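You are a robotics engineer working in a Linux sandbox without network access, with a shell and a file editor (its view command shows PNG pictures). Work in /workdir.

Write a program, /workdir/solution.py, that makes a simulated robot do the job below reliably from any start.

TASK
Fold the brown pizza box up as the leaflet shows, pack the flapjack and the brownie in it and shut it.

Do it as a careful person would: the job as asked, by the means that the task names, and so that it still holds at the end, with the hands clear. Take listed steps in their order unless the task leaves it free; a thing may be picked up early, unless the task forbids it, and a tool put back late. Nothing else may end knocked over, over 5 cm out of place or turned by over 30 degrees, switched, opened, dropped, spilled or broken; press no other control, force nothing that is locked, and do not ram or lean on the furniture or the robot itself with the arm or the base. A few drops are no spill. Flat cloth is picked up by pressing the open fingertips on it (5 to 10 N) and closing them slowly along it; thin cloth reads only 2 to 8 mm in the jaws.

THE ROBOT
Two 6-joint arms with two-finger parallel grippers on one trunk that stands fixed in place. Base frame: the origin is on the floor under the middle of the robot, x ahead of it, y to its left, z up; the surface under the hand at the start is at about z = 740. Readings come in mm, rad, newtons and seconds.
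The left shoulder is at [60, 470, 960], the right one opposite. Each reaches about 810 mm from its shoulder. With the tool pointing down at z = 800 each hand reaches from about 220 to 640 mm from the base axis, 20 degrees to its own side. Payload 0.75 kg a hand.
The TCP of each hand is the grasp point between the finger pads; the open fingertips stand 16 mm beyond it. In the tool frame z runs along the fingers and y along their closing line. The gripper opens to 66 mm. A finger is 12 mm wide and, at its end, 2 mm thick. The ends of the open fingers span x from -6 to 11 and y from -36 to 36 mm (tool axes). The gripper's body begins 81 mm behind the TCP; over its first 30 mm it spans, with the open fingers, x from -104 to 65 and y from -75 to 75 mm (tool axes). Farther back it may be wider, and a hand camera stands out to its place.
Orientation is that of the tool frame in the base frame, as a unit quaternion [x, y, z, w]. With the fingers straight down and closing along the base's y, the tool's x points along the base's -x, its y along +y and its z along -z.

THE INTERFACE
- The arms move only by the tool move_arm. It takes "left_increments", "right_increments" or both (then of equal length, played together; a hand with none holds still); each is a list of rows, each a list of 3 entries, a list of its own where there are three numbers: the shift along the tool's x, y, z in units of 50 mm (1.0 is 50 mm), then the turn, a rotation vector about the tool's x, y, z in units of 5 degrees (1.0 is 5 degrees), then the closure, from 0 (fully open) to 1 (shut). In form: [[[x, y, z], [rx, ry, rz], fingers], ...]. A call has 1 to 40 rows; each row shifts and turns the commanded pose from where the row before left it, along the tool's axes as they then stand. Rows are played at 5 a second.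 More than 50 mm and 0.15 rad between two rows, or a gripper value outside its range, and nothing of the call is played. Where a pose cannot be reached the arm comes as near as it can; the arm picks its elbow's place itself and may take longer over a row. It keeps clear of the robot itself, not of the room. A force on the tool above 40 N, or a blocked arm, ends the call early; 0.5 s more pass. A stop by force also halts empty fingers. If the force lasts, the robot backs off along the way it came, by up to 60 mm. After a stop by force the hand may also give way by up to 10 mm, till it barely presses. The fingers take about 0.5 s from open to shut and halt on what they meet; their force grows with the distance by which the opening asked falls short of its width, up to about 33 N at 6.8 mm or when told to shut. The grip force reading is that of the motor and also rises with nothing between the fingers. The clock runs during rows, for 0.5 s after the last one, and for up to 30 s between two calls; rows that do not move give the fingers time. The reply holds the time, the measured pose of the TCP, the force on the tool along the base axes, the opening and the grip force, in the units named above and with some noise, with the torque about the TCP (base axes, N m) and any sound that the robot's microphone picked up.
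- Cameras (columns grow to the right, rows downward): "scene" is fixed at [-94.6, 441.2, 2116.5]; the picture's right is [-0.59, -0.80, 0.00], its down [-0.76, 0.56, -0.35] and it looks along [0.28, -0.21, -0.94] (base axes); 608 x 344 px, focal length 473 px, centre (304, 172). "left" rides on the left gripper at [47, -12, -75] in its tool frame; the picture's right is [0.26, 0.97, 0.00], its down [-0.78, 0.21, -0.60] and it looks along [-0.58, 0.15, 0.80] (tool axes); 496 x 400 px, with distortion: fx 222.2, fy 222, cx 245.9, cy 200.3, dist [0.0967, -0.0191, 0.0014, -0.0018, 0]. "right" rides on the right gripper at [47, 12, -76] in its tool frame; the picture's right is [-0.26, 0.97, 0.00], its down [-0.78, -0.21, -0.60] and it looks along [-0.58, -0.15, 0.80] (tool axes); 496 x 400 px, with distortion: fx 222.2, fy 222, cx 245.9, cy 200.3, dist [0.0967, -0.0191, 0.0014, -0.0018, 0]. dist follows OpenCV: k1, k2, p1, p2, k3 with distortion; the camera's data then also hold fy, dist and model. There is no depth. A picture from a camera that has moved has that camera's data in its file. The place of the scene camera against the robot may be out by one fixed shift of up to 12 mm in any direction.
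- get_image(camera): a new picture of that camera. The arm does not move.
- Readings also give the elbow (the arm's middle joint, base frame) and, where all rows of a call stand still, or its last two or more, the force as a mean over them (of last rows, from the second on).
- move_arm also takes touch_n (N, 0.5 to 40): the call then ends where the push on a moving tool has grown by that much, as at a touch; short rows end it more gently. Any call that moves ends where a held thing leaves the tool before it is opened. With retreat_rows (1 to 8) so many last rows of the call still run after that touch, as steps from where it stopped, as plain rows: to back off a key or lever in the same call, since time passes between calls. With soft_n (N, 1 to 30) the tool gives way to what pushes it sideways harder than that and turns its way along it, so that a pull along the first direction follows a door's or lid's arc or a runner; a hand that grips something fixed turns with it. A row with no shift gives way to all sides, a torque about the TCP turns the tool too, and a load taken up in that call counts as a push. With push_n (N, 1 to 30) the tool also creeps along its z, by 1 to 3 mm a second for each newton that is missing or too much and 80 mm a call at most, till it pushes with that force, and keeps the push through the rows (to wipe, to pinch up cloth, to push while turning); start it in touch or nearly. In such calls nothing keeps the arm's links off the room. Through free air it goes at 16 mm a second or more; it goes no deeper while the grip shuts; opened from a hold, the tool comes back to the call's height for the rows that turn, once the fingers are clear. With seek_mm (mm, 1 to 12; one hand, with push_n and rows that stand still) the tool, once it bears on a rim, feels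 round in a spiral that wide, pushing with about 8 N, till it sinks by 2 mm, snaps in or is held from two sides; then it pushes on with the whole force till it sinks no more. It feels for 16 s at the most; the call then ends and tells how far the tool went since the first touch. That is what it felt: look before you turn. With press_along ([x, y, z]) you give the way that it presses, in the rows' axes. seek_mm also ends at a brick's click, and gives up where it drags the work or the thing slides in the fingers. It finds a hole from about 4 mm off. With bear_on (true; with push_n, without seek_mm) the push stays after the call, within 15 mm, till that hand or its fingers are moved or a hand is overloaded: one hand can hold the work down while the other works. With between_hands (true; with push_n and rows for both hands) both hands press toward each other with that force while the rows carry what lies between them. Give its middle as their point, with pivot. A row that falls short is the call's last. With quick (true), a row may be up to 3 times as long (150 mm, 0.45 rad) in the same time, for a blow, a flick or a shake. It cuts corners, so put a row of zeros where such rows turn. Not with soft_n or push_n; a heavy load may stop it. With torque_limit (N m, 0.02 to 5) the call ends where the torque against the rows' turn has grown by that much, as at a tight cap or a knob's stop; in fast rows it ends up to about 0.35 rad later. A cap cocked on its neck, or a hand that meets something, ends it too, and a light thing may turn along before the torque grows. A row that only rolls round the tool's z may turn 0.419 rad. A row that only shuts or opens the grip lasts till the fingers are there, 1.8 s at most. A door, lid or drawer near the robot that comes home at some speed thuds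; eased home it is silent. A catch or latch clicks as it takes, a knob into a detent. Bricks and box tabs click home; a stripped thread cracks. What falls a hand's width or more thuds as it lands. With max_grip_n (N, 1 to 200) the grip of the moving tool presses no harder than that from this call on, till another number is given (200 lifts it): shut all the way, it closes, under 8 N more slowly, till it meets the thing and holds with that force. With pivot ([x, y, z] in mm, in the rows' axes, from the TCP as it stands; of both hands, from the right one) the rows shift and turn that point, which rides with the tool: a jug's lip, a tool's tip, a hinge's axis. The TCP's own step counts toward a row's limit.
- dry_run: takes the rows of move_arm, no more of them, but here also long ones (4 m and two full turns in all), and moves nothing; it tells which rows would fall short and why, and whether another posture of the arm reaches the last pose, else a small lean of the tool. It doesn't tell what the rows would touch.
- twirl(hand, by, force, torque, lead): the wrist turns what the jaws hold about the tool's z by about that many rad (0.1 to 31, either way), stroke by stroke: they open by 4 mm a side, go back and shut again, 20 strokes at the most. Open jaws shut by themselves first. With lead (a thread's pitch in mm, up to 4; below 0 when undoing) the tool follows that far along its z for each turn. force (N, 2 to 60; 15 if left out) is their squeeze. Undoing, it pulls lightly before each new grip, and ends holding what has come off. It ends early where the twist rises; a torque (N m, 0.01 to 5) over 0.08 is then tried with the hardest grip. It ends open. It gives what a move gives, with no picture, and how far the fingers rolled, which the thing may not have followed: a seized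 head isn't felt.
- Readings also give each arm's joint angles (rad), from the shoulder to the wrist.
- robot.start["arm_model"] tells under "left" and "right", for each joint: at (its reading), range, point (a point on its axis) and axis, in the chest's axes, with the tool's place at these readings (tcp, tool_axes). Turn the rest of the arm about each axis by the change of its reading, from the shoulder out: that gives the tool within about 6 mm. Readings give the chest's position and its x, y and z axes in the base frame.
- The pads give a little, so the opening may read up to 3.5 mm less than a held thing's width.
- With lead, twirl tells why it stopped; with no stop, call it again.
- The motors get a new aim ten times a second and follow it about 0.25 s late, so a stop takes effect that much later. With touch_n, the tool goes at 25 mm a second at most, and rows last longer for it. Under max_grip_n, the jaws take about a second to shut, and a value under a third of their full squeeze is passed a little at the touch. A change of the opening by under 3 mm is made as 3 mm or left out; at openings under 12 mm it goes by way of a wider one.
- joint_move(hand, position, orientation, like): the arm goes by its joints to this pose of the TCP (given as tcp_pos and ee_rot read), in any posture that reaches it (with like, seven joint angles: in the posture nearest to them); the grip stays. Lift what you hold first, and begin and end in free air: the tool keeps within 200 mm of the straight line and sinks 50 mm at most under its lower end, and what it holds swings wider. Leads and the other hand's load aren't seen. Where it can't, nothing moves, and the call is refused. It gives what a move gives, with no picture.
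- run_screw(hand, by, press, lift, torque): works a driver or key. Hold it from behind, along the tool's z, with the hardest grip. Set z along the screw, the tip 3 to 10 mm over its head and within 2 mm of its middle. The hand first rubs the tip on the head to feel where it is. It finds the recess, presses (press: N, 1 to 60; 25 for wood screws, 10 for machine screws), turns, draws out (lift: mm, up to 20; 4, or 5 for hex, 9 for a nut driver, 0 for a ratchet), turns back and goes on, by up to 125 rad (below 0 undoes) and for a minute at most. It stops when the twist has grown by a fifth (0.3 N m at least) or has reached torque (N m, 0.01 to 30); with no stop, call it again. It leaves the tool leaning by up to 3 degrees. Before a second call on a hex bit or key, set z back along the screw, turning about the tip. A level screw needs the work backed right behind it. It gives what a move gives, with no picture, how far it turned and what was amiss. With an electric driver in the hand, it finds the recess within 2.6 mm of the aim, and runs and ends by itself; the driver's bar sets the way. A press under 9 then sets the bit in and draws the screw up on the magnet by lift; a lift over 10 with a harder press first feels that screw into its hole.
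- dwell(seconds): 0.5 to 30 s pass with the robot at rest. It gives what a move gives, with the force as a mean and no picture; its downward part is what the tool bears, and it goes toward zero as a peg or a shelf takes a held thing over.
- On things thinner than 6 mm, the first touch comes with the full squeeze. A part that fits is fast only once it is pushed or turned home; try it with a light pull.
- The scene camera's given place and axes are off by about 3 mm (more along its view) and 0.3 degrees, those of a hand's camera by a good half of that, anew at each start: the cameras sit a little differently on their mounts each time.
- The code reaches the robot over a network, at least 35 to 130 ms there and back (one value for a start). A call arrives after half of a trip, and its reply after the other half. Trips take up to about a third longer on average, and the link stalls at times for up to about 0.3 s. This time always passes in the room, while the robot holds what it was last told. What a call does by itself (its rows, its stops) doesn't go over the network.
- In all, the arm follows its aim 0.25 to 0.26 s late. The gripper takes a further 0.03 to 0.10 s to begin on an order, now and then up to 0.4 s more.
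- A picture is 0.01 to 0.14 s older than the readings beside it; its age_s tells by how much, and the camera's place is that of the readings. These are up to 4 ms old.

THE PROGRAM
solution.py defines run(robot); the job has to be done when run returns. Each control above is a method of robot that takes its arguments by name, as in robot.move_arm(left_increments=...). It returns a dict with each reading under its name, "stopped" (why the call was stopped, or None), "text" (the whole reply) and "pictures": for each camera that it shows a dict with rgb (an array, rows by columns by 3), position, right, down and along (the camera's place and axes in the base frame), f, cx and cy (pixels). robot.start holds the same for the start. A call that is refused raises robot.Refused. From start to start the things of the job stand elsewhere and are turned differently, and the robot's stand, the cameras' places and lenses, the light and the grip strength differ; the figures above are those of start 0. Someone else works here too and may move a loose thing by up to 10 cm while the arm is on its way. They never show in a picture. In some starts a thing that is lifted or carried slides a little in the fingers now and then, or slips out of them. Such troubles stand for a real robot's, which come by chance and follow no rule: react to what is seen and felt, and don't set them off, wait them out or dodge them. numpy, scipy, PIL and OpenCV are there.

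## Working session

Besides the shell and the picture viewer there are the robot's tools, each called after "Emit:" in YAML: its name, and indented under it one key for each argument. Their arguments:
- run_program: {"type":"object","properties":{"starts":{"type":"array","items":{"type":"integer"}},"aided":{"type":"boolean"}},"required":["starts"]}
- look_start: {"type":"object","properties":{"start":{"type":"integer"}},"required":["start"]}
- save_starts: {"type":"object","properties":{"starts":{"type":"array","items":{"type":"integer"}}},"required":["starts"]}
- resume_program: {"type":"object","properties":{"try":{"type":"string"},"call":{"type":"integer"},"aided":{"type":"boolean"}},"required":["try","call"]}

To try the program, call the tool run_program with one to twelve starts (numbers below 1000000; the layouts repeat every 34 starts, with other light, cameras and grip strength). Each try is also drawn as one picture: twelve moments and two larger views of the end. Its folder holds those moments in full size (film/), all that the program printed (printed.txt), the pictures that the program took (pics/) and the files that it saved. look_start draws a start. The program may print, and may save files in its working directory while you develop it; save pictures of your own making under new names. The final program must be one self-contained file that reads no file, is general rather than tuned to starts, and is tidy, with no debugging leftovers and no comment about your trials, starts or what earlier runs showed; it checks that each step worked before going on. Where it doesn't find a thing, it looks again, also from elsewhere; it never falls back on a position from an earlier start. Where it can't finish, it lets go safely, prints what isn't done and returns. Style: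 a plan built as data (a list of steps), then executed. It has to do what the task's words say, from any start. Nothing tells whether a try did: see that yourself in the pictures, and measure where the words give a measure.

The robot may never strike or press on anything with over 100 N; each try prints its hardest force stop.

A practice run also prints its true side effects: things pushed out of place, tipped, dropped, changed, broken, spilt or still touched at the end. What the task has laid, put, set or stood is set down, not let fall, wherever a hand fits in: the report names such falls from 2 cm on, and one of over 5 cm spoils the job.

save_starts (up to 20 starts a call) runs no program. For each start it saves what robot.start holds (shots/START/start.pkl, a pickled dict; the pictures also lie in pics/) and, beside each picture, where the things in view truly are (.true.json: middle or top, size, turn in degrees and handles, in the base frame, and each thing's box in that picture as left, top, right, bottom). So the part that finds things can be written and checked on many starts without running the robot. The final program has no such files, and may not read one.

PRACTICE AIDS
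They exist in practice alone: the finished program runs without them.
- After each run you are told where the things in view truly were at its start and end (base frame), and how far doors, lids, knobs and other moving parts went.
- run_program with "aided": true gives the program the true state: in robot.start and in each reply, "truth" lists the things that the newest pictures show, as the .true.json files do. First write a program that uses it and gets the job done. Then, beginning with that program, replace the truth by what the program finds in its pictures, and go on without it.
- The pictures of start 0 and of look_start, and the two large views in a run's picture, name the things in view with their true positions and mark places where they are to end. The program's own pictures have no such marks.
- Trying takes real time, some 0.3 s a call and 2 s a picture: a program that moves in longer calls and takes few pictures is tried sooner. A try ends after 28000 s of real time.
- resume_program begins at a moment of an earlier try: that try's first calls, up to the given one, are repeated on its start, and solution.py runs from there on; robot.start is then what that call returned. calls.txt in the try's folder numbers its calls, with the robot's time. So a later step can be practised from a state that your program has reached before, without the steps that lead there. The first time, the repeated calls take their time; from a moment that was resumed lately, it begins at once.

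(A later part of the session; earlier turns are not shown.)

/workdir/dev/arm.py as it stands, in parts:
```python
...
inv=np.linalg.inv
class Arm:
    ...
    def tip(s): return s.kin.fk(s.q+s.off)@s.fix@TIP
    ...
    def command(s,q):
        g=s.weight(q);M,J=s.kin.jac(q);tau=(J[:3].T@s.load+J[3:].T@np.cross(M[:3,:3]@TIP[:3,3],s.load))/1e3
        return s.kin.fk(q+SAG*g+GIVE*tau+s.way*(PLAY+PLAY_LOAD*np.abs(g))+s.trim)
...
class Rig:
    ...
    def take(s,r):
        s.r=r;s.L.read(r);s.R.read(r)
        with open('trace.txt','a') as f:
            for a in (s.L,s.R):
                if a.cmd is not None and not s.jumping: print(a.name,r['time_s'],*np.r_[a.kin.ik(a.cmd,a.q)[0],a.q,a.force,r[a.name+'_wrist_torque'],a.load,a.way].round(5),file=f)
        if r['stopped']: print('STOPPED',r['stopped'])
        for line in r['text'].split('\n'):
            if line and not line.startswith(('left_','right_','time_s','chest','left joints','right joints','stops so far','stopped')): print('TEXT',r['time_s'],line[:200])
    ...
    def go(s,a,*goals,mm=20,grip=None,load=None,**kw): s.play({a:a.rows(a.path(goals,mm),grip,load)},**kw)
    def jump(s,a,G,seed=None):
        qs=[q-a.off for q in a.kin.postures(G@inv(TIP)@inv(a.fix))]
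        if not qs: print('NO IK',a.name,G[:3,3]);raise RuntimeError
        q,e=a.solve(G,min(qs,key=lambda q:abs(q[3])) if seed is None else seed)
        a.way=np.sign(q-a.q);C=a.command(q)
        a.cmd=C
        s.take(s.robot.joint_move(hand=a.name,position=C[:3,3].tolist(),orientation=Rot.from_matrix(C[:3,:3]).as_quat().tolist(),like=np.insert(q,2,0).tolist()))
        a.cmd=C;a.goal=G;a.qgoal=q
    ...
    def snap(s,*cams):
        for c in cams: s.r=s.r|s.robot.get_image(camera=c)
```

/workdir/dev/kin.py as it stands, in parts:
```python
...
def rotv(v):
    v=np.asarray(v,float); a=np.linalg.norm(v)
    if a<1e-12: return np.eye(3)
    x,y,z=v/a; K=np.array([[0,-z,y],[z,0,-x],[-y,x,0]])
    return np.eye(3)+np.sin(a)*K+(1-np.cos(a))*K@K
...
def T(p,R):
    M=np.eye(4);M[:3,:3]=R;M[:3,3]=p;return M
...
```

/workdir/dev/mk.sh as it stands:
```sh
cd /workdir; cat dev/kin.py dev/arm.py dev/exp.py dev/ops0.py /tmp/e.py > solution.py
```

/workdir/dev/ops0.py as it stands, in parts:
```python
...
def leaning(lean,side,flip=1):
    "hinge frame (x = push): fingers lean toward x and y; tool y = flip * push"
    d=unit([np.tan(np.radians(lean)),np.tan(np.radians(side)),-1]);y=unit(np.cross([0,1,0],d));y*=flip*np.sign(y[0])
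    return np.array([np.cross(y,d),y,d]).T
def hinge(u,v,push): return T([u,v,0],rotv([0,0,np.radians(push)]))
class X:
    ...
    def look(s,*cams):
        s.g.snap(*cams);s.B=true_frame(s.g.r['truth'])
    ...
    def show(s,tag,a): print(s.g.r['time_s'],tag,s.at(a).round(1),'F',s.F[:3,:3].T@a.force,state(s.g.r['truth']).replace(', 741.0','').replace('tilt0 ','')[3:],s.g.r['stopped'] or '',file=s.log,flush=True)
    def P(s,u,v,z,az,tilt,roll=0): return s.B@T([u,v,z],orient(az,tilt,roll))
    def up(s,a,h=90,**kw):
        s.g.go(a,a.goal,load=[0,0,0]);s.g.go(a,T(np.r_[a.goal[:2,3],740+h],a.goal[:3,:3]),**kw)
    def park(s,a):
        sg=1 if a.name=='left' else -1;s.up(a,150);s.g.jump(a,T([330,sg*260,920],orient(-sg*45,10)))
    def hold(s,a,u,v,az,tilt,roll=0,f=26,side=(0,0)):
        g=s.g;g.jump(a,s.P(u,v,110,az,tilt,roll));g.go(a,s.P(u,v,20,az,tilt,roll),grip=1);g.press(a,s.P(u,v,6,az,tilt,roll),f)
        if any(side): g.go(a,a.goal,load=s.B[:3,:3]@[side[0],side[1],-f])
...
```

```bash
cd /workdir; d=$(ls -d runs/* | tail -1); cat $d/log.txt | sed 's/  */ /g' | grep -v "q6\|ear70\|ear1\| ear \|pinch\| back" | sed 's/\[3[0-9][0-9].0, [-0-9.]*\(, 74..0\)\?\] //' | cut -c1-150; cat $d/printed.txt | head -5; tail -1 $d/calls.txt
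```

```text
232.0 held [-60.9 -57.2 30.8] F [-1.35 -1.97 -0.5 ] yaw1.0 RS=96 LS=89 BW=-1 LID=1 rbe=-44 lbe=-38 lfe=138 
238.3 free [-44.6 -94.2 100.3] F [-0.2 0. 0. ] yaw1.0 LS=90 rbe=-44 lbe=-38 rfe=-44 lfe=80 
259.4 held [ 59.9 -57.7 30.7] F [-2.17 -3.15 0. ] yaw2.0 RS=89 BW=-2 LID=2 rbe=-44 lbe=-38 rfe=138 lfe=80 
265.7 free [ 47.2 -94. 102.7] F [ 0.29 -0.31 -1.8 ] yaw2.0 RS=90 rbe=-44 lbe=-38 rfe=81 lfe=80 
298.5 held [-60.3 55.4 31.3] F [ 0.07 -0.9 -0.9 ] yaw2.0 tilt1 RS=90 LS=88 BW=-1 rbe=-44 lbe=138 rfe=81 lfe=80 
304.8 free [-47.7 95.3 101.9] F [-0.99 0.33 -1.5 ] yaw2.0 RS=90 LS=89 rbe=-44 lbe=80 rfe=81 lfe=80 
326.0 held [59.7 60.9 31. ] F [-2.26 5.07 1.6 ] yaw1.0 tilt1 RS=89 LS=89 BW=-1 FW=1 rbe=137 lbe=80 rfe=81 lfe=80 
332.3 free [ 48.8 95.5 101.6] F [-0.81 -0.18 -1. ] yaw1.0 RS=90 LS=89 rbe=80 lbe=80 rfe=81 lfe=80 
340.2 ears [ -53.3 -299.8 178.8] F [ 2.1 0.14 -0.9 ] yaw1.0 LS=89 rbe=80 lbe=80 lfe=80 
354.9 push [-57.9 -1.6 1.3] F [-15.97 -2.7 -2.4 ] yaw2.0 RS=90 LS=89 FW=1 lbe=80 rfe=81 lfe=80 
357.1 flick [-32.2 -2.3 47.8] F [-10.91 -0.32 9.3 ] yaw2.0 RS=90 LS=89 IW=47 WT=11 lbe=80 rfe=81 lfe=80 
358.0 off [-47.1 2.3 68.3] F [ 2.04 -2.35 -1.4 ] yaw2.0 RS=90 LS=89 IW=23 lbe=80 rfe=81 lfe=80 
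361.0 under [-111.9 1.2 0.9] F [-1.56 1.74 0.5 ] yaw2.0 RS=90 LS=89 IW=23 lbe=80 rfe=81 lfe=80 
363.4 45 [-71.1 0.9 70.4] F [ 0.02 0.7 -2.4 ] yaw2.0 RS=88 LS=88 FW=28 IW=39 WT=8 lbe=80 rfe=82 lfe=80 
364.7 75 [-26. 0.4 99.1] F [-3.86 1.6 0.5 ] yaw2.0 RS=86 LS=85 FW=57 IW=39 WT=8 lbe=80 rfe=85 lfe=84 
369.2 95 [ 10.7 0.2 102. ] F [-3.96 1.7 0.7 ] yaw2.0 RS=86 LS=85 FW=77 IW=40 WT=8 lbe=80 rfe=88 lfe=88 
372.4 free [-152.3 0.2 136.8] F [ 1.37 -1.24 -1.3 ] yaw2.0 RS=86 LS=85 FW=40 IW=24 lbe=80 rfe=82 lfe=81 
373.7 roll -110 140 66 [-109.6 -0.3 141.3] F [-1.23 2.24 0. ] yaw2.0 RS=86 LS=85 FW=40 IW=24 lbe=80 rfe=82 lfe=81 
375.6 roll -100 80 66 [-100.3 1.2 80.3] F [-0.6 0.02 0.2 ] yaw2.0 RS=86 LS=85 FW=40 IW=24 lbe=80 rfe=82 lfe=81 
377.4 roll -50 92 66 [-46.5 -1.2 96.3] F [-3.06 1.5 2.2 ] yaw2.0 RS=86 LS=85 FW=45 IW=41 lbe=80 rfe=82 lfe=82 
379.0 roll -5 100 66 [ -3.5 0.1 101.6] F [-2.07 0.96 -0.2 ] yaw2.0 RS=85 LS=84 FW=74 IW=35 lbe=80 rfe=87 lfe=87 
380.4 roll 33 88 66 [33.3 -0.1 87.3] F [-5.25 1.76 1.7 ] yaw2.0 RS=85 LS=84 FW=90 IW=46 lbe=80 rfe=90 lfe=91 
381.9 roll 45 60 66 [45.2 -0.2 58.4] F [-3.55 1.51 3.7 ] yaw2.0 RS=85 LS=84 FW=90 IW=84 WT=16 rbe=80 lbe=80 rfe=91 lfe=91 
383.0 roll 43 42 58 [43.8 -0.3 40.9] F [-0.87 1.13 2.7 ] yaw2.0 RS=85 LS=84 FW=90 IW=107 WT=14 rbe=80 lbe=80 rfe=90 lfe=91 
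384.3 roll 38 33 42 [39.6 2.2 31.3] F [-2.46 1.38 3.1 ] yaw2.0 RS=85 LS=85 FW=89 IW=120 WT=13 rbe=80 lbe=80 rfe=90 lfe=90 
386.4 roll 28 26 30 [28.9 1.6 27. ] F [0.04 1.4 1.9 ] yaw2.0 RS=86 LS=86 FW=90 IW=125 WT=20 lbe=80 stopped in row 1 (right hand): the held thing left 
387.6 roll 18 22 20 [19.7 1.1 27.6] F [-2.03 2.26 -1.7 ] yaw2.0 tilt1 RS=87 LS=87 BW=1 FW=90 IW=125 WT=33 lbe=80 
389.1 roll 9 22 4 [ 9.3 1.1 25.1] F [ 1.44 -1.95 -1.2 ] yaw2.0 RS=87 LS=87 FW=90 IW=125 WT=51 lbe=80 
390.3 squeezed [ 8.4 2.2 25.6] F [ 0.28 -0.71 -1.5 ] yaw2.0 RS=88 LS=88 FW=90 IW=122 WT=58 lbe=80 
7.9
391.7 roll 12 22 22 [ 6.6 -4.7 26.6] F [ 2.13 -2.37 0.3 ] yaw3.0 RS=88 LS=88 FW=89 IW=114 WT=44 lbe=80 rfe=90 
393.9 roll 12 100 22 [ 5.6 -5.4 107.4] F [ 0.11 0.4 -1.8 ] yaw3.0 RS=88 LS=88 FW=51 IW=72 WT=27 lbe=80 rfe=85 
393.9 rolled [ 5.6 -5.4 107.4] F [ 0.11 0.4 -1.8 ] yaw3.0 RS=88 LS=88 FW=51 IW=72 WT=27 rbe=80 lbe=80 rfe=85 lfe=85 
STOPPED stopped in row 1 (right hand): the held thing left the tool; the commanded pose is now the measured one
279 394.0 s get_image
```

```bash
cd /workdir; tail -14 runs/029_start12/calls.txt | tr '\n' ';'
cat > /tmp/e.py <<'EOF'
def run(robot):
    x=X(robot);g=x.g;L,R=g.L,g.R;x.look('scene','left','right');x.F=x.B;R.grip=1
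    x.up(L,120);G=R.tip();R.goal=G
    for f in (8,16,24,32):
        g.go(R,G,G,load=[0,0,-f]);g.snap('left');x.show(f'down{f} {R.width}',R)
    g.go(R,G,load=[0,0,0]);x.show('off',R)
    g.go(L,x.P(-62,-60,120,-100,55,0));g.go(L,x.P(-62,-88,80,-100,55,0));g.snap('left');x.show('L',L)
    G=x.P(-62,-90,62,-100,55,0);g.go(L,G,mm=5)
    for f in (8,16,24,32):
        g.go(L,G,G,load=[0,0,-f]);g.snap('left');x.show(f'top{f}',L)
    x.up(L,100);x.show('off',L)
    g.go(R,R.goal,R.goal,R.goal,grip=.6);x.up(R,110);x.look('scene','left','right');x.show('free',R)
EOF
dev/mk.sh
```

```text
266 384.3 s move_arm;267 384.3 s get_image;268 384.4 s get_image;269 386.4 s move_arm;270 387.6 s move_arm;271 389.1 s move_arm;272 390.3 s move_arm;273 390.3 s get_image;274 390.4 s get_image;275 391.7 s move_arm;276 393.9 s move_arm;277 393.9 s get_image;278 394.0 s get_image;279 394.0 s get_image;
```

```bash
cd /workdir; sed -i 's/-100,55,0/-65,50,0/g' /tmp/e.py; dev/mk.sh
```

```text
(no output)
```

Emit:
resume_program:
  try: "029_start12"
  call: 272
  aided: true

```text
start 12: the program ran to its end; ended at 412 s after 34 calls; force stops 0; side effects: bake box front is still touched; bake box inner is still touched; picture: runs/030_start12/film.png
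truly, at the start (base frame, mm): brown pizza box middle [330.0, 9.0, 741.0], turned 0.0 degrees; flapjack middle [257.0, -355.0, 748.0], turned -143.0 degrees; brown pizza box inside top [330.0, 11.0, 743.0], turned 0.0 degrees; brownie middle [443.0, -264.0, 748.0], turned -76.0 degrees; brown pizza box back wall middle [329.0, 129.0, 741.0], turned to -0.0 degrees (shut 90.0, open 0.0); brown pizza box right side middle [445.0, 10.0, 741.0], turned to -0.0 degrees (shut 90.0, open 0.0); brown pizza box right back ear middle [444.0, 127.0, 741.0], turned to 0.0 degrees (shut 90.0, open 0.0); brown pizza box left side middle [214.0, 9.0, 741.0], turned to 0.0 degrees (shut 90.0, open 0.0); brown pizza box left back ear middle [214.0, 126.0, 741.0], turned to 0.0 degrees (shut 90.0, open 0.0); brown pizza box front wall middle [330.0, -111.0, 741.0], turned to -0.0 degrees (shut 90.0, open 0.0); brown pizza box lid middle [329.0, 244.0, 741.0], turned to 0.0 degrees (shut 90.0, open 0.0); brown pizza box right front ear middle [445.0, -108.0, 741.0], turned to -0.0 degrees (shut 90.0, open 0.0); brown pizza box wall top middle [330.0, -143.0, 741.0], turned to -0.0 degrees (shut 90.0, open 0.0); brown pizza box right lid wing middle [433.0, 248.0, 741.0], turned to 0.0 degrees (shut 90.0, open 0.0); brown pizza box left front ear middle [215.0, -109.0, 741.0], turned to -0.0 degrees (shut 90.0, open 0.0); brown pizza box left lid wing middle [224.0, 248.0, 741.0], turned to 0.0 degrees (shut 90.0, open 0.0)
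truly, at the end (base frame, mm): brown pizza box middle [394.0, 5.0, 743.0], turned 0.0 degrees; flapjack middle [257.0, -355.0, 748.0], turned -143.0 degrees; brown pizza box inside top [394.0, 7.0, 744.0], turned 0.0 degrees; brownie middle [443.0, -264.0, 748.0], turned -76.0 degrees; brown pizza box inner wall middle [395.0, -70.0, 780.0], turned to 107.2 degrees (shut 90.0, open 0.0); brown pizza box front wall middle [395.0, -87.0, 772.0], turned to 88.7 degrees (shut 90.0, open 0.0); brown pizza box wall top middle [395.0, -85.0, 803.0], turned to 48.3 degrees (shut 90.0, open 0.0); brown pizza box left front ear middle [337.0, -83.0, 773.0], turned to 89.5 degrees (shut 90.0, open 0.0); brown pizza box left side middle [307.0, 5.0, 771.0], turned to 88.0 degrees (shut 90.0, open 0.0); brown pizza box right side middle [482.0, 6.0, 771.0], turned to 88.0 degrees (shut 90.0, open 0.0); brown pizza box left back ear middle [335.0, 98.0, 771.0], turned to 79.8 degrees (shut 90.0, open 0.0); brown pizza box back wall middle [394.0, 125.0, 742.0], turned to 0.5 degrees (shut 90.0, open 0.0); brown pizza box lid middle [393.0, 240.0, 741.0], turned to 0.1 degrees (shut 90.0, open 0.0); brown pizza box left lid wing middle [289.0, 243.0, 742.0], turned to 0.1 degrees (shut 90.0, open 0.0); brown pizza box right lid wing middle [498.0, 244.0, 742.0], turned to 0.1 degrees (shut 90.0, open 0.0); leaflet middle [662.0, 91.0, 873.0], turned -91.0 degrees
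truly, parts that move: brown pizza box back wall turns from 90 (shut) to 0 (open) degrees: -0 at the start, -2 to 0.7 on the way, 0.5 at the end; brown pizza box right side turns from 90 (shut) to 0 (open) degrees: -0 at the start, -0 to 95.7 on the way, 88 at the end; brown pizza box right back ear turns from 90 (shut) to 0 (open) degrees: 0 at the start, -44 to 137.3 on the way, 80.2 at the end; brown pizza box left side turns from 90 (shut) to 0 (open) degrees: 0 at the start, 0 to 93.8 on the way, 88 at the end; brown pizza box left back ear turns from 90 (shut) to 0 (open) degrees: 0 at the start, -37.8 to 138.5 on the way, 79.8 at the end; brown pizza box front wall turns from 90 (shut) to 0 (open) degrees: -0 at the start, -0 to 90.5 on the way, 88.7 at the end; brown pizza box lid turns from 90 (shut) to 0 (open) degrees: 0 at the start, -0.3 to 2.4 on the way, 0.1 at the end; brown pizza box right front ear turns from 90 (shut) to 0 (open) degrees: -0 at the start, -44.1 to 138.1 on the way, 90 at the end
TEXT 401.4 left hand out of reach, approached as far as the arm can: row 13 (row 13: the arm can't take that pose from this posture; short by 9.0 mm and 0.087 rad)
UNREACHABLE left [318.37 -32.82 846.67] 2.9
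UNREACHABLE left [318.66 -42.15 833.33] 4.1
UNREACHABLE left [318.95 -51.48 820.  ] 6.1
TEXT 402.4 left hand out of reach, approached as far as the arm can: row 2 (row 2: the arm would meet the other arm; short by 16.0 mm and 0.017 rad)
UNREACHABLE left [318.97 -51.98 815.5 ] 6.5
UNREACHABLE left [318.98 -52.48 811.  ] 6.9
UNREACHABLE left [319.   -52.98 806.5 ] 7.3
UNREACHABLE left [319.01 -53.48 802.  ] 7.7
TEXT 403.3 left hand out of reach, approached as far as the arm can: row 1 (row 1: the arm would meet the other arm; short by 4.0 mm and 0.0 rad)
UNREACHABLE left [319.01 -53.48 802.  ] 7.7
UNREACHABLE left [319.01 -53.48 802.  ] 7.7
TEXT 404.1 left hand out of reach, approached as far as the arm can: row 1 (row 1: the arm would meet the other arm; short by 10.0 mm and 0.017 rad)
UNREACHABLE left [319.01 -53.48 802.  ] 7.7
UNREACHABLE left [319.01 -53.48 802.  ] 7.7
TEXT 405.0 left hand out of reach, approached as far as the arm can: row 1 (row 1: the arm would meet the other arm; short by 10.0 mm and 0.017 rad)
UNREACHABLE left [319.01 -53.48 802.  ] 7.7
UNREACHABLE left [319.01 -53.48 802.  ] 7.7
TEXT 405.8 left hand out of reach, approached as far as the arm can: row 1 (row 1: the arm would meet the other arm; short by 10.0 mm and 0.017 rad)
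UNREACHABLE left [319.01 -53.48 802.  ] 7.7
UNREACHABLE left [319.01 -53.48 802.  ] 7.7
TEXT 406.7 left hand out of reach, approached as far as the arm can: row 1 (row 1: the arm would meet the other arm; short by 10.0 mm and 0.017 rad)
UNREACHABLE left [319.01 -53.48 802.  ] 7.7
TEXT 407.5 left hand out of reach, approached as far as the arm can: row 1 (row 1: the arm would meet the other arm; short by 22.0 mm and 0.052 rad)
UNREACHABLE left [319.01 -53.48 821.  ] 6.2
UNREACHABLE left [319.01 -53.48 840.  ] 4.1
TEXT 408.6 left hand out of reach, approached as far as the arm can: row 1 (row 1: the arm would meet the other arm; short by 30.0 mm and 0.017 rad)
TEXT 411.6 right hand out of reach, approached as far as the arm can: row 1 (row 1: the arm would meet the other arm; short by 10.0 mm and 0.0 rad)
```

```bash
cd /workdir; cat > dev/lg.sh <<'EOF'
#!/bin/bash
cd /workdir; d=$(ls -d runs/* | tail -1); cat $d/log.txt | sed 's/  */ /g' | sed 's/ [rl][bf]e=\(79\|8[0-9]\|9[01]\)//g' | cut -c1-${1:-160}; head -12 $d/printed.txt | cut -c1-200; tail -1 $d/calls.txt
EOF
dev/lg.sh
```

```text
394.0 down8 7.9 [ -4.4 -86.3 25.6] F [ 0.18 -0.61 0.4 ] [376.0, 40.0, 742.0] yaw2.0 RS=88 LS=88 FW=90 IW=121 WT=59 
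395.1 down16 7.9 [ -5. -86.4 24.9] F [-0. -0.1 13.6] [376.0, 40.0, 742.0] yaw2.0 RS=88 LS=88 FW=90 IW=120 WT=59 
396.1 down24 7.9 [ -5. -86.3 24.8] F [ 0.45 1.69 19.3 ] [376.0, 40.0, 742.0] yaw2.0 RS=88 LS=88 FW=90 IW=120 WT=60 
397.1 down32 7.9 [ -5. -86.2 24.7] F [ 1.02 0.67 24.5 ] [376.0, 40.0, 742.0] yaw2.0 RS=88 LS=88 FW=90 IW=120 WT=60 
398.1 off [ -4.9 -86.6 25.1] F [-0.16 1.21 -1.3 ] [376.0, 40.0, 742.0] yaw2.0 RS=88 LS=88 FW=90 IW=120 WT=60 
402.4 L [ -0.2 -25.1 107. ] F [-3.37 26.82 14.6 ] [395.0, 16.0, 742.0] yaw0.0 RS=88 LS=88 FW=90 IW=119 WT=60 
404.1 top8 [ -2. -26.9 107.5] F [-2.19 23.08 14.1 ] [396.0, 16.0, 742.0] yaw0.0 RS=88 LS=88 FW=90 IW=119 WT=60 
405.0 top16 [ -3.1 -27.7 107.5] F [-0.97 23.64 13.3 ] [396.0, 16.0, 742.0] yaw0.0 RS=88 LS=88 FW=90 IW=119 WT=60 
405.8 top24 [ -2.8 -27.3 107.2] F [-1.08 23.34 13.6 ] [396.0, 16.0, 742.0] yaw0.0 RS=88 LS=88 FW=90 IW=119 WT=60 
406.7 top32 [ -3. -27.6 107.4] F [ 1.27 24.87 13.4 ] [396.0, 16.0, 742.0] yaw0.0 RS=88 LS=88 FW=90 IW=119 WT=60 
408.6 off [ -4.8 -29.2 108. ] F [ 1.94 20.55 3.2 ] [396.0, 16.0] yaw0.0 RS=88 LS=88 FW=90 IW=119 WT=60 
411.6 free [ 11.2 -114.1 26.6] F [ -2. -16.05 -4.5 ] [394.0, 5.0, 743.0] yaw0.0 tilt1 RS=88 LS=88 FW=89 IW=107 WT=48 
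TEXT 401.4 left hand out of reach, approached as far as the arm can: row 13 (row 13: the arm can't take that pose from this posture; short by 9.0 mm and 0.087 rad)
UNREACHABLE left [318.37 -32.82 846.67] 2.9
UNREACHABLE left [318.66 -42.15 833.33] 4.1
UNREACHABLE left [318.95 -51.48 820.  ] 6.1
TEXT 402.4 left hand out of reach, approached as far as the arm can: row 2 (row 2: the arm would meet the other arm; short by 16.0 mm and 0.017 rad)
UNREACHABLE left [318.97 -51.98 815.5 ] 6.5
UNREACHABLE left [318.98 -52.48 811.  ] 6.9
UNREACHABLE left [319.   -52.98 806.5 ] 7.3
UNREACHABLE left [319.01 -53.48 802.  ] 7.7
TEXT 403.3 left hand out of reach, approached as far as the arm can: row 1 (row 1: the arm would meet the other arm; short by 4.0 mm and 0.0 rad)
UNREACHABLE left [319.01 -53.48 802.  ] 7.7
UNREACHABLE left [319.01 -53.48 802.  ] 7.7
306 411.8 s get_image
```

```bash
cd /workdir; awk '$2>372 && $2<374' runs/029_start12/calls.txt | tr '\n' ';'
cat >> dev/ops0.py <<'EOF'
    def roll(s,a,side,flip,rho=20):
        g=s.g;s.F=F=s.B@hinge(0,-91.5,90)
        def to(x,z,w,lean,f=0,**kw):
            s.pt=np.array([0,flip*w/2,0]);g.go(a,F@T([x,0,z],leaning(lean,side,flip))@T(-s.pt,np.eye(3)),mm=8,grip=1-w/66,load=F[:3,:3]@np.array(f if f else [0,0,0]),**kw);s.show(f'roll {x:.0f} {z:.0f} {w}',a)
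        to(-110,140,66,10);to(-95,75,66,10);to(-50,78,66,10,[2,0,1]);to(-3,58.6+rho,66,10,[4,0,0])
        for t in (20,40,60,80,100,115):
            t=np.radians(t);to(rho*np.sin(t),58.6+rho*np.cos(t),66,10,[12*np.cos(t),0,-12*np.sin(t)])
        g.take(s.robot.dwell(seconds=5));s.show('held',a)
        to(26,38,66,8,[-3,0,-6]);to(28,28,66,4,[-3,0,-3]);to(16,22,66,0,[-4,0,-1]);g.snap('left')
        s.pt=np.zeros(3);G=F@T([3.5,0,22],leaning(0,side,flip));g.go(a,G,grip=.6,load=[0,0,0]);s.show('half',a);g.go(a,G,G,G,G,grip=1);s.show('squeezed',a);print(a.width,file=s.log);s.look('left','right')
        g.go(a,G,G,G,grip=.6);s.up(a,100);s.look('left','right','scene');s.show('rolled',a)
EOF
cat > /tmp/e.py <<'EOF'
def run(robot):
    x=X(robot);g=x.g;L,R=g.L,g.R;x.look('scene','left','right')
    L.load=x.B[:3,:3]@[0,-8,-26.];L.cmd=L.command(L.q)
    x.roll(R,-10,1)
EOF
dev/mk.sh
```

```text
254 372.4 s move_arm;255 373.7 s move_arm;
```

Emit:
resume_program:
  try: "029_start12"
  call: 254
  aided: true

```text
start 12: the program ran to its end; ended at 399 s after 28 calls; force stops 0; side effects: bake box is still touched; picture: runs/031_start12/film.png
truly, at the start (base frame, mm): brown pizza box middle [330.0, 9.0, 741.0], turned 0.0 degrees; flapjack middle [257.0, -355.0, 748.0], turned -143.0 degrees; brown pizza box inside top [330.0, 11.0, 743.0], turned 0.0 degrees; brownie middle [443.0, -264.0, 748.0], turned -76.0 degrees; brown pizza box back wall middle [329.0, 129.0, 741.0], turned to -0.0 degrees (shut 90.0, open 0.0); brown pizza box right side middle [445.0, 10.0, 741.0], turned to -0.0 degrees (shut 90.0, open 0.0); brown pizza box right back ear middle [444.0, 127.0, 741.0], turned to 0.0 degrees (shut 90.0, open 0.0); brown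 pizza box left side middle [214.0, 9.0, 741.0], turned to 0.0 degrees (shut 90.0, open 0.0); brown pizza box left back ear middle [214.0, 126.0, 741.0], turned to 0.0 degrees (shut 90.0, open 0.0); brown pizza box front wall middle [330.0, -111.0, 741.0], turned to -0.0 degrees (shut 90.0, open 0.0); brown pizza box lid middle [329.0, 244.0, 741.0], turned to 0.0 degrees (shut 90.0, open 0.0); brown pizza box right front ear middle [445.0, -108.0, 741.0], turned to -0.0 degrees (shut 90.0, open 0.0); brown pizza box wall top middle [330.0, -143.0, 741.0], turned to -0.0 degrees (shut 90.0, open 0.0); brown pizza box right lid wing middle [433.0, 248.0, 741.0], turned to 0.0 degrees (shut 90.0, open 0.0); brown pizza box left front ear middle [215.0, -109.0, 741.0], turned to -0.0 degrees (shut 90.0, open 0.0); brown pizza box left lid wing middle [224.0, 248.0, 741.0], turned to 0.0 degrees (shut 90.0, open 0.0)
truly, at the end (base frame, mm): brown pizza box middle [376.0, 27.0, 741.0], turned 2.0 degrees; flapjack middle [257.0, -355.0, 748.0], turned -143.0 degrees; brown pizza box inside top [376.0, 29.0, 743.0], turned 2.0 degrees; brownie middle [443.0, -264.0, 748.0], turned -76.0 degrees; brown pizza box inner wall middle [380.0, -79.0, 808.0], turned to 77.5 degrees (shut 90.0, open 0.0); brown pizza box right back ear middle [432.0, 122.0, 771.0], turned to 80.1 degrees (shut 90.0, open 0.0); brown pizza box back wall middle [372.0, 147.0, 742.0], turned to 0.0 degrees (shut 90.0, open 0.0); brown pizza box left back ear middle [315.0, 118.0, 771.0], turned to 79.8 degrees (shut 90.0, open 0.0); brown pizza box wall top middle [381.0, -101.0, 789.0], turned to 16.8 degrees (shut 90.0, open 0.0); brown pizza box right side middle [464.0, 30.0, 770.0], turned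 to 87.6 degrees (shut 90.0, open 0.0); brown pizza box left side middle [289.0, 24.0, 770.0], turned to 87.6 degrees (shut 90.0, open 0.0); brown pizza box front wall middle [380.0, -82.0, 764.0], turned to 51.6 degrees (shut 90.0, open 0.0); brown pizza box right front ear middle [438.0, -62.0, 771.0], turned to 85.5 degrees (shut 90.0, open 0.0); brown pizza box left front ear middle [321.0, -65.0, 771.0], turned to 85.5 degrees (shut 90.0, open 0.0); brown pizza box lid middle [369.0, 262.0, 742.0], turned to -0.0 degrees (shut 90.0, open 0.0); brown pizza box left lid wing middle [264.0, 262.0, 742.0], turned to 0.1 degrees (shut 90.0, open 0.0)
truly, parts that move: brown pizza box back wall turns from 90 (shut) to 0 (open) degrees: -0 at the start, -2 to 0.3 on the way, 0 at the end; brown pizza box right side turns from 90 (shut) to 0 (open) degrees: -0 at the start, -0 to 95.7 on the way, 87.6 at the end; brown pizza box right back ear turns from 90 (shut) to 0 (open) degrees: 0 at the start, -44 to 137.3 on the way, 80.1 at the end; brown pizza box left side turns from 90 (shut) to 0 (open) degrees: 0 at the start, 0 to 93.8 on the way, 87.6 at the end; brown pizza box left back ear turns from 90 (shut) to 0 (open) degrees: 0 at the start, -37.8 to 138.5 on the way, 79.8 at the end; brown pizza box front wall turns from 90 (shut) to 0 (open) degrees: -0 at the start, -0 to 90.5 on the way, 51.6 at the end; brown pizza box lid turns from 90 (shut) to 0 (open) degrees: 0 at the start, -0.3 to 2.4 on the way, -0 at the end; brown pizza box right front ear turns from 90 (shut) to 0 (open) degrees: -0 at the start, -44.1 to 138.1 on the way, 85.5 at the end
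```

```bash
cd /workdir; dev/lg.sh
```

```text
374.0 roll -110 140 66 [-110.9 0.5 144.1] F [-2.26 1.17 0.3 ] [379.0, 35.0] yaw2.0 RS=86 LS=85 FW=40 IW=24 WT=1 
376.4 roll -95 75 66 [-96.7 2.9 78.2] F [-1.14 -1.17 0.6 ] [379.0, 35.0] yaw2.0 RS=86 LS=85 FW=40 IW=24 WT=1 
378.1 roll -50 78 66 [-47.7 0.3 85.7] F [-3.35 1.7 2.4 ] [379.0, 35.0] yaw2.0 RS=85 LS=85 FW=45 IW=42 WT=7 
379.9 roll -3 79 66 [ 2.1 1.4 87.6] F [-3.26 1.4 1.5 ] [379.0, 35.0] yaw2.0 RS=85 LS=84 FW=81 IW=36 WT=6 
380.9 roll 7 77 66 [19.7 8.6 85.7] F [-4.6 0.04 2.5 ] [379.0, 35.0] yaw2.0 RS=85 LS=84 FW=90 IW=38 WT=8 
381.6 roll 13 74 66 [24. 9. 78.9] F [-2.63 -1.02 5. ] [379.0, 35.0] yaw2.0 RS=85 LS=84 FW=90 IW=50 WT=12 
382.4 roll 17 69 66 [25.6 9.4 69.7] F [-0.8 -0.08 6.3 ] [379.0, 35.0] yaw2.0 RS=85 LS=84 FW=90 IW=68 WT=14 
383.2 roll 20 62 66 [23.8 9.3 59.5] F [-0.19 0.31 6. ] [379.0, 35.0] yaw2.0 RS=85 LS=84 FW=88 IW=93 WT=14 
384.0 roll 20 55 66 [19.9 9.5 50.1] F [ 6.07 -1.09 7.3 ] [379.0, 35.0] yaw2.0 RS=85 LS=85 FW=88 IW=118 WT=12 
384.7 roll 18 50 66 [17.8 9.7 45.5] F [ 7.67 -1.04 7.1 ] [379.0, 35.0] yaw2.0 RS=86 LS=86 FW=90 IW=129 WT=12 
390.3 held [16.2 9.9 43.7] F [ 6.36 -1.3 7.5 ] [379.0, 35.0] yaw2.0 RS=87 LS=87 FW=90 IW=129 WT=17 
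391.2 roll 26 38 66 [23.6 5.3 35. ] F [0.06 1.8 4.7 ] [379.0, 35.0] yaw2.0 RS=87 LS=87 FW=90 IW=130 WT=15 
392.1 roll 28 28 66 [26.9 3.4 30. ] F [-0.65 1.52 3.7 ] [379.0, 35.0] yaw2.0 RS=87 LS=87 FW=90 IW=130 WT=14 
393.1 roll 16 22 66 [24.7 3.8 29. ] F [ 6.7 -0.01 1.4 ] [379.0, 34.0] yaw2.0 RS=87 LS=87 FW=90 IW=131 WT=17 
394.1 half [ 4.1 3.5 29.1] F [-7.11 2.92 6.5 ] [376.0, 26.0] yaw2.0 RS=87 LS=87 FW=90 IW=130 WT=18 
395.7 squeezed [-1.2 2.7 28.8] F [-13.8 9.83 11.4 ] [376.0, 27.0] yaw2.0 RS=88 LS=88 FW=90 IW=126 WT=39 
15.4
399.3 rolled [ 3. 3.1 106.9] F [ 0.31 0.29 -1.1 ] [376.0, 27.0] yaw2.0 RS=88 LS=88 FW=52 IW=78 WT=17 
282 399.5 s get_image
```

```bash
cd /workdir; awk '$2>340 && $2<342' runs/029_start12/calls.txt | tr '\n' ';'
cat >> dev/ops0.py <<'EOF'
    def front(s,a,b,side,flip):
        g=s.g;O=np.array([[0,-1,0],[-1,0,0],[0,0,-1.]]);W=lambda z:s.B@T([-86.5,10,z],O)
        g.jump(b,W(100));g.go(b,W(30),grip=.3);g.go(b,b.goal,b.goal,grip=1)
        P=s.B@T([0,372,0],np.eye(3));g.go(b,P@T([0,0,0],rotv([-np.radians(4.5),0,0]))@inv(P)@W(30),mm=6);s.show('lifted',b)
        s.F=F=s.B@hinge(0,-91.5,90);s.pt=np.array([0,-flip*33,0])
        def Q(x,z,lean): return F@T([x,0,z],leaning(lean,side,flip))@T(-s.pt,np.eye(3))
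        def A(th,r,lean): t=np.radians(th);return Q(-r*np.cos(t),r*np.sin(t),lean)
        g.jump(a,Q(-175,60,50));a.grip=0;g.go(a,Q(-165,8,50),Q(-100,8,50),Q(-95,18,50),mm=10);s.show('under',a);s.look('right','scene')
        s.B=F@inv(hinge(0,-91.5,90))
        g.go(b,W(32),mm=6);g.go(b,b.goal,b.goal,b.goal,grip=.3);g.go(b,W(100));s.show('down',a)
        s.hold(b,0,30,-90,25,-90,f=20,side=(0,-3));s.show('held',a)
        g.go(a,A(25,95,45),A(45,92,35),A(60,90,25),A(75,90,15),mm=10);s.show('75',a)
        g.go(a,A(92,90,10));g.take(s.robot.dwell(seconds=3));s.show('92',a)
        g.go(a,A(70,90,10),A(45,105,10),A(42,150,10),Q(-150,140,10));s.show('free',a);s.look('right','scene')
    def roll(s,a,side,flip,rho=24):
        g=s.g;s.F=F=s.B@hinge(0,-91.5,90)
        def to(x,z,w,lean,f=0,**kw):
            s.pt=np.array([0,flip*w/2,0]);g.go(a,F@T([x,0,z],leaning(lean,side,flip))@T(-s.pt,np.eye(3)),mm=8,grip=1-w/66,load=F[:3,:3]@np.array(f if f else [0,0,0]),**kw);s.show(f'roll {x:.0f} {z:.0f} {w}',a)
        to(-110,140,66,25);to(-95,70,66,25);to(-50,75,66,25,[2,0,0]);to(-3,58.6+rho,66,25,[4,0,0])
        for t in (20,40,60,80,100,120):
            t=np.radians(t);to(rho*np.sin(t),58.6+rho*np.cos(t),66,25 if t<.5 else 15,[6*np.cos(t)+2,0,-6*np.sin(t)])
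        to(28,36,66,8,[0,0,-4]);to(28,28,66,4,[0,0,-3]);g.snap('left')
        s.pt=np.zeros(3);G=F@T([3.5,0,22],leaning(0,side,flip));g.go(a,F@T([8,0,24],leaning(0,side,flip)),grip=.4,load=[0,0,0]);s.show('half',a);g.go(a,G,G,G,G,grip=1);s.show('squeezed',a);print(a.width,file=s.log);s.look('left','right')
        g.go(a,G,G,G,grip=.6);s.up(a,100);s.look('left','right','scene');s.show('rolled',a)
EOF
cat > /tmp/e.py <<'EOF'
def run(robot):
    x=X(robot);g=x.g;L,R=g.L,g.R;x.look('scene','left','right')
    x.front(R,L,-10,1)
    x.roll(R,-10,1)
EOF
dev/mk.sh
```

```text
224 340.2 s joint_move;225 340.3 s get_image;226 340.3 s get_image;227 340.4 s get_image;228 341.8 s joint_move;
```

Emit:
resume_program:
  try: "029_start12"
  call: 227
  aided: true

```text
start 12: the program ran to its end; ended at 398 s after 49 calls; force stops 0; side effects: bake box is still touched; picture: runs/032_start12/film.png
truly, at the start (base frame, mm): brown pizza box middle [330.0, 9.0, 741.0], turned 0.0 degrees; flapjack middle [257.0, -355.0, 748.0], turned -143.0 degrees; brown pizza box inside top [330.0, 11.0, 743.0], turned 0.0 degrees; brownie middle [443.0, -264.0, 748.0], turned -76.0 degrees; brown pizza box back wall middle [329.0, 129.0, 741.0], turned to -0.0 degrees (shut 90.0, open 0.0); brown pizza box right side middle [445.0, 10.0, 741.0], turned to -0.0 degrees (shut 90.0, open 0.0); brown pizza box right back ear middle [444.0, 127.0, 741.0], turned to 0.0 degrees (shut 90.0, open 0.0); brown pizza box left side middle [214.0, 9.0, 741.0], turned to 0.0 degrees (shut 90.0, open 0.0); brown pizza box left back ear middle [214.0, 126.0, 741.0], turned to 0.0 degrees (shut 90.0, open 0.0); brown pizza box front wall middle [330.0, -111.0, 741.0],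 turned to -0.0 degrees (shut 90.0, open 0.0); brown pizza box lid middle [329.0, 244.0, 741.0], turned to 0.0 degrees (shut 90.0, open 0.0); brown pizza box right front ear middle [445.0, -108.0, 741.0], turned to -0.0 degrees (shut 90.0, open 0.0); brown pizza box wall top middle [330.0, -143.0, 741.0], turned to -0.0 degrees (shut 90.0, open 0.0); brown pizza box right lid wing middle [433.0, 248.0, 741.0], turned to 0.0 degrees (shut 90.0, open 0.0); brown pizza box left front ear middle [215.0, -109.0, 741.0], turned to -0.0 degrees (shut 90.0, open 0.0); brown pizza box left lid wing middle [224.0, 248.0, 741.0], turned to 0.0 degrees (shut 90.0, open 0.0)
truly, at the end (base frame, mm): brown pizza box middle [379.0, 38.0, 741.0], turned 1.0 degrees; flapjack middle [257.0, -355.0, 748.0], turned -143.0 degrees; brown pizza box inside top [379.0, 39.0, 743.0], turned 1.0 degrees; brownie middle [443.0, -264.0, 748.0], turned -76.0 degrees; brown pizza box inner wall middle [382.0, -67.0, 812.0], turned to 32.3 degrees (shut 90.0, open 0.0); brown pizza box wall top middle [382.0, -88.0, 790.0], turned to 53.5 degrees (shut 90.0, open 0.0); brown pizza box right back ear middle [435.0, 132.0, 770.0], turned to 80.2 degrees (shut 90.0, open 0.0); brown pizza box left back ear middle [320.0, 130.0, 770.0], turned to 79.8 degrees (shut 90.0, open 0.0); brown pizza box right side middle [466.0, 40.0, 770.0], turned to 90.0 degrees (shut 90.0, open 0.0); brown pizza box back wall middle [376.0, 158.0, 741.0], turned to 0.0 degrees (shut 90.0, open 0.0); brown pizza box front wall middle [382.0, -72.0, 764.0], turned to 51.5 degrees (shut 90.0, open 0.0); brown pizza box left side middle [293.0, 36.0, 770.0], turned to 90.0 degrees (shut 90.0, open 0.0); brown pizza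 box right front ear middle [438.0, -51.0, 770.0], turned to 87.3 degrees (shut 90.0, open 0.0); brown pizza box left front ear middle [324.0, -53.0, 770.0], turned to 87.3 degrees (shut 90.0, open 0.0); brown pizza box lid middle [374.0, 273.0, 741.0], turned to -0.0 degrees (shut 90.0, open 0.0); brown pizza box left lid wing middle [269.0, 274.0, 742.0], turned to 0.1 degrees (shut 90.0, open 0.0)
truly, parts that move: brown pizza box back wall turns from 90 (shut) to 0 (open) degrees: -0 at the start, -2 to 2.4 on the way, 0 at the end; brown pizza box right side turns from 90 (shut) to 0 (open) degrees: -0 at the start, -0 to 95.7 on the way, 90 at the end; brown pizza box right back ear turns from 90 (shut) to 0 (open) degrees: 0 at the start, -44 to 137.3 on the way, 80.2 at the end; brown pizza box left side turns from 90 (shut) to 0 (open) degrees: 0 at the start, 0 to 93.8 on the way, 90 at the end; brown pizza box left back ear turns from 90 (shut) to 0 (open) degrees: 0 at the start, -37.8 to 138.5 on the way, 79.8 at the end; brown pizza box front wall turns from 90 (shut) to 0 (open) degrees: -0 at the start, -0 to 90.9 on the way, 51.5 at the end; brown pizza box lid turns from 90 (shut) to 0 (open) degrees: 0 at the start, -0.3 to 2.4 on the way, -0 at the end; brown pizza box right front ear turns from 90 (shut) to 0 (open) degrees: -0 at the start, -44.1 to 138.1 on the way, 87.3 at the end
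```

```bash
cd /workdir; dev/lg.sh
```

```text
347.8 lifted [287.4 50.9 796.3] F [ 0.8 -2.9 -1.5] [374.0, 38.0, 767.0] yaw1.0 tilt5 RS=90 LS=87 BW=1 LID=1 
353.8 under [-95.1 1.2 16.8] F [ 0.2 0.1 -1.3] [374.0, 39.0, 767.0] yaw0.0 tilt6 RS=90 LS=87 BW=1 LID=1 
358.4 down [-94.1 0.6 17.8] F [-1.61 -0.56 -1.7 ] [377.0, 38.0, 750.0] yaw1.0 tilt4 RS=90 LS=91 BW=2 FW=3 IW=3 WT=3 LID=2 
366.0 held [-93.5 -0.5 19.1] F [-0.81 -0.48 -0.9 ] [379.0, 38.0] yaw1.0 RS=90 LS=90 FW=12 IW=5 WT=6 
369.2 75 [-27.5 -2.1 84.8] F [-3.78 0.89 -0.7 ] [379.0, 38.0] yaw1.0 RS=86 LS=85 FW=70 IW=5 WT=6 
373.7 92 [ 1.2 -2.3 89. ] F [-3.27 1.18 -0.4 ] [379.0, 38.0] yaw1.0 RS=86 LS=85 FW=90 IW=4 WT=5 
376.5 free [-151.5 -1.4 139.4] F [ 2.35 -2.26 0.4 ] [379.0, 38.0] yaw1.0 RS=86 LS=85 FW=48 IW=1 WT=1 
378.0 roll -110 140 66 [-111.6 -0.6 140.1] F [ 1.05 -2.32 0.2 ] [379.0, 38.0] yaw1.0 RS=86 LS=85 FW=48 IW=1 WT=1 
380.4 roll -95 70 66 [-97.2 2.1 68.7] F [-1.27 1.33 1.8 ] [379.0, 38.0] yaw1.0 RS=86 LS=85 FW=48 IW=1 WT=1 
382.2 roll -50 75 66 [-47.3 0. 76.2] F [-2.05 2.25 1.2 ] [379.0, 38.0] yaw1.0 RS=86 LS=85 FW=66 IW=2 WT=2 
383.9 roll -3 83 66 [-0.3 1.2 84.3] F [-4.05 2.39 0.1 ] [379.0, 38.0] yaw1.0 RS=86 LS=85 FW=90 IW=3 WT=4 
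384.9 roll 8 81 66 [10.5 1. 81.8] F [-8.15 2.28 2.1 ] [379.0, 38.0] yaw1.0 RS=86 LS=85 FW=91 IW=11 WT=19 rfe=97 lfe=96 
385.9 roll 15 77 66 [17.7 0.8 77. ] F [-6.45 2.15 2.7 ] [379.0, 38.0] yaw1.0 RS=86 LS=85 FW=91 IW=11 WT=38 rfe=99 lfe=97 
386.9 roll 21 71 66 [23. 1. 69.4] F [-4.46 1.7 4.4 ] [379.0, 38.0] yaw1.0 RS=86 LS=85 FW=91 IW=11 WT=58 rfe=99 lfe=97 
387.8 roll 24 63 66 [25.1 0.7 63.2] F [-6.72 3.45 7.8 ] [379.0, 38.0] yaw1.0 RS=86 LS=85 FW=91 IW=15 WT=69 rfe=99 lfe=98 
388.8 roll 24 54 66 [26.2 -0. 58.3] F [-3.86 1.89 12.9 ] [379.0, 38.0] yaw1.0 RS=86 LS=86 FW=91 IW=35 WT=64 rfe=98 lfe=97 
389.8 roll 21 47 66 [20.6 0.1 45. ] F [ 2.19 -0.35 5.3 ] [379.0, 38.0] yaw1.0 RS=89 LS=89 FW=88 IW=48 WT=87 
390.7 roll 28 36 66 [29.5 0.8 36.9] F [-0.16 1.9 4. ] [379.0, 38.0] yaw1.0 RS=90 LS=90 FW=88 IW=46 WT=89 
391.5 roll 28 28 66 [30.9 0.7 29.2] F [-1.46 1.73 3.7 ] [379.0, 38.0] yaw1.0 RS=90 LS=90 FW=88 IW=46 WT=95 
392.9 half [13. 0.3 27.3] F [-1.54 2.54 2.3 ] [379.0, 38.0] yaw1.0 RS=90 LS=90 FW=88 IW=46 WT=95 
394.2 squeezed [ 8. 0.3 26.8] F [1.51 0.57 1.8 ] [379.0, 38.0] yaw1.0 RS=90 LS=90 FW=89 IW=67 WT=94 
18.6
397.8 rolled [ 4.4 -0.6 100.4] F [-0.49 0.61 -1.1 ] [379.0, 38.0] yaw1.0 RS=90 LS=90 FW=52 IW=32 WT=54 
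276 398.0 s get_image
```

```bash
cd /workdir; awk '$2>391 && $2<395' runs/032_start12/calls.txt | tr '\n' ';'
cat > /tmp/e.py <<'EOF'
def run(robot):
    x=X(robot);g=x.g;L,R=g.L,g.R;x.look('scene','left','right');R.grip=.4
    x.F=F=x.B@hinge(0,-91.5,90);G=lambda xx,z,lean:F@T([xx,0,z],leaning(lean,-10,1))
    g.go(R,G(13,27,0),G(13,27,0),grip=.55);x.show(f'light {R.width}',R)
    x.park(L)
    g.go(R,G(7,24,-15),mm=3);x.show(f'tilt {R.width}',R)
    for k in range(2):
        g.go(R,R.goal,R.goal,R.goal,grip=1,load=[0,0,-4]);x.show(f'sq {R.width}',R)
        for lean,xx in ((-10,5),(-5,4),(0,3.5),(4,3.5),(-5,3),(-12,1)):
            g.go(R,G(xx,24,lean));x.show(f'lean {lean} {R.width}',R)
    g.go(R,G(3.5,24,0),load=[0,0,0]);g.go(R,R.goal,R.goal,R.goal,grip=.6);x.up(R,110);x.look('scene','left','right');x.show('free',R)
EOF
dev/mk.sh
```

```text
265 391.5 s move_arm;266 391.6 s get_image;267 392.9 s move_arm;268 394.2 s move_arm;269 394.3 s get_image;270 394.3 s get_image;
```

Emit:
resume_program:
  try: "032_start12"
  call: 267
  aided: true

```text
start 12: the program ran to its end; ended at 418 s after 29 calls; force stops 0; side effects: none; picture: runs/033_start12/film.png
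truly, at the start (base frame, mm): brown pizza box middle [330.0, 9.0, 741.0], turned 0.0 degrees; flapjack middle [257.0, -355.0, 748.0], turned -143.0 degrees; brown pizza box inside top [330.0, 11.0, 743.0], turned 0.0 degrees; brownie middle [443.0, -264.0, 748.0], turned -76.0 degrees; brown pizza box back wall middle [329.0, 129.0, 741.0], turned to -0.0 degrees (shut 90.0, open 0.0); brown pizza box right side middle [445.0, 10.0, 741.0], turned to -0.0 degrees (shut 90.0, open 0.0); brown pizza box right back ear middle [444.0, 127.0, 741.0], turned to 0.0 degrees (shut 90.0, open 0.0); brown pizza box left side middle [214.0, 9.0, 741.0], turned to 0.0 degrees (shut 90.0, open 0.0); brown pizza box left back ear middle [214.0, 126.0, 741.0], turned to 0.0 degrees (shut 90.0, open 0.0); brown pizza box front wall middle [330.0, -111.0, 741.0], turned to -0.0 degrees (shut 90.0, open 0.0); brown pizza box lid middle [329.0, 244.0, 741.0], turned to 0.0 degrees (shut 90.0, open 0.0); brown pizza box right front ear middle [445.0, -108.0, 741.0], turned to -0.0 degrees (shut 90.0, open 0.0); brown pizza box wall top middle [330.0, -143.0, 741.0], turned to -0.0 degrees (shut 90.0, open 0.0); brown pizza box right lid wing middle [433.0, 248.0, 741.0], turned to 0.0 degrees (shut 90.0, open 0.0); brown pizza box left front ear middle [215.0, -109.0, 741.0], turned to -0.0 degrees (shut 90.0, open 0.0); brown pizza box left lid wing middle [224.0, 248.0, 741.0], turned to 0.0 degrees (shut 90.0, open 0.0)
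truly, at the end (base frame, mm): brown pizza box middle [377.0, 35.0, 742.0], turned 1.0 degrees; flapjack middle [257.0, -355.0, 748.0], turned -143.0 degrees; brown pizza box inside top [377.0, 37.0, 743.0], turned 1.0 degrees; brownie middle [443.0, -264.0, 748.0], turned -76.0 degrees; brown pizza box wall top middle [380.0, -54.0, 799.0], turned to 80.4 degrees (shut 90.0, open 0.0); brown pizza box inner wall middle [379.0, -50.0, 772.0], turned to 98.8 degrees (shut 90.0, open 0.0); brown pizza box front wall middle [380.0, -57.0, 770.0], turned to 89.6 degrees (shut 90.0, open 0.0); brown pizza box left front ear middle [322.0, -55.0, 770.0], turned to 89.6 degrees (shut 90.0, open 0.0); brown pizza box right side middle [464.0, 37.0, 770.0], turned to 89.9 degrees (shut 90.0, open 0.0); brown pizza box left side middle [291.0, 33.0, 770.0], turned to 89.9 degrees (shut 90.0, open 0.0); brown pizza box lid middle [372.0, 270.0, 741.0], turned to 0.0 degrees (shut 90.0, open 0.0); brown pizza box left lid wing middle [267.0, 271.0, 742.0], turned to 0.1 degrees (shut 90.0, open 0.0); brown pizza box left back ear middle [318.0, 127.0, 770.0], turned to 79.8 degrees (shut 90.0, open 0.0); brown pizza box right back ear middle [433.0, 129.0, 770.0], turned to 80.1 degrees (shut 90.0, open 0.0); brown pizza box back wall middle [375.0, 155.0, 741.0], turned to -0.0 degrees (shut 90.0, open 0.0); brown pizza box lid flap middle [369.0, 380.0, 742.0], turned to 0.0 degrees (shut 90.0, open 0.0)
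truly, parts that move: brown pizza box back wall turns from 90 (shut) to 0 (open) degrees: -0 at the start, -2.4 to 2.4 on the way, -0 at the end; brown pizza box right side turns from 90 (shut) to 0 (open) degrees: -0 at the start, -0 to 90 on the way, 89.9 at the end; brown pizza box right back ear turns from 90 (shut) to 0 (open) degrees: 0 at the start, 0 to 80.2 on the way, 80.1 at the end; brown pizza box left side turns from 90 (shut) to 0 (open) degrees: 0 at the start, 0 to 90.7 on the way, 89.9 at the end; brown pizza box left back ear turns from 90 (shut) to 0 (open) degrees: 0 at the start, 0 to 79.8 on the way, 79.8 at the end; brown pizza box front wall turns from 90 (shut) to 0 (open) degrees: -0 at the start, -0 to 90.9 on the way, 89.6 at the end; brown pizza box lid turns from 90 (shut) to 0 (open) degrees: 0 at the start, -1.1 to 1.9 on the way, 0 at the end; brown pizza box right front ear turns from 90 (shut) to 0 (open) degrees: -0 at the start, -0 to -0 on the way, -0 at the end
TEXT 406.3 heard: click, click
```

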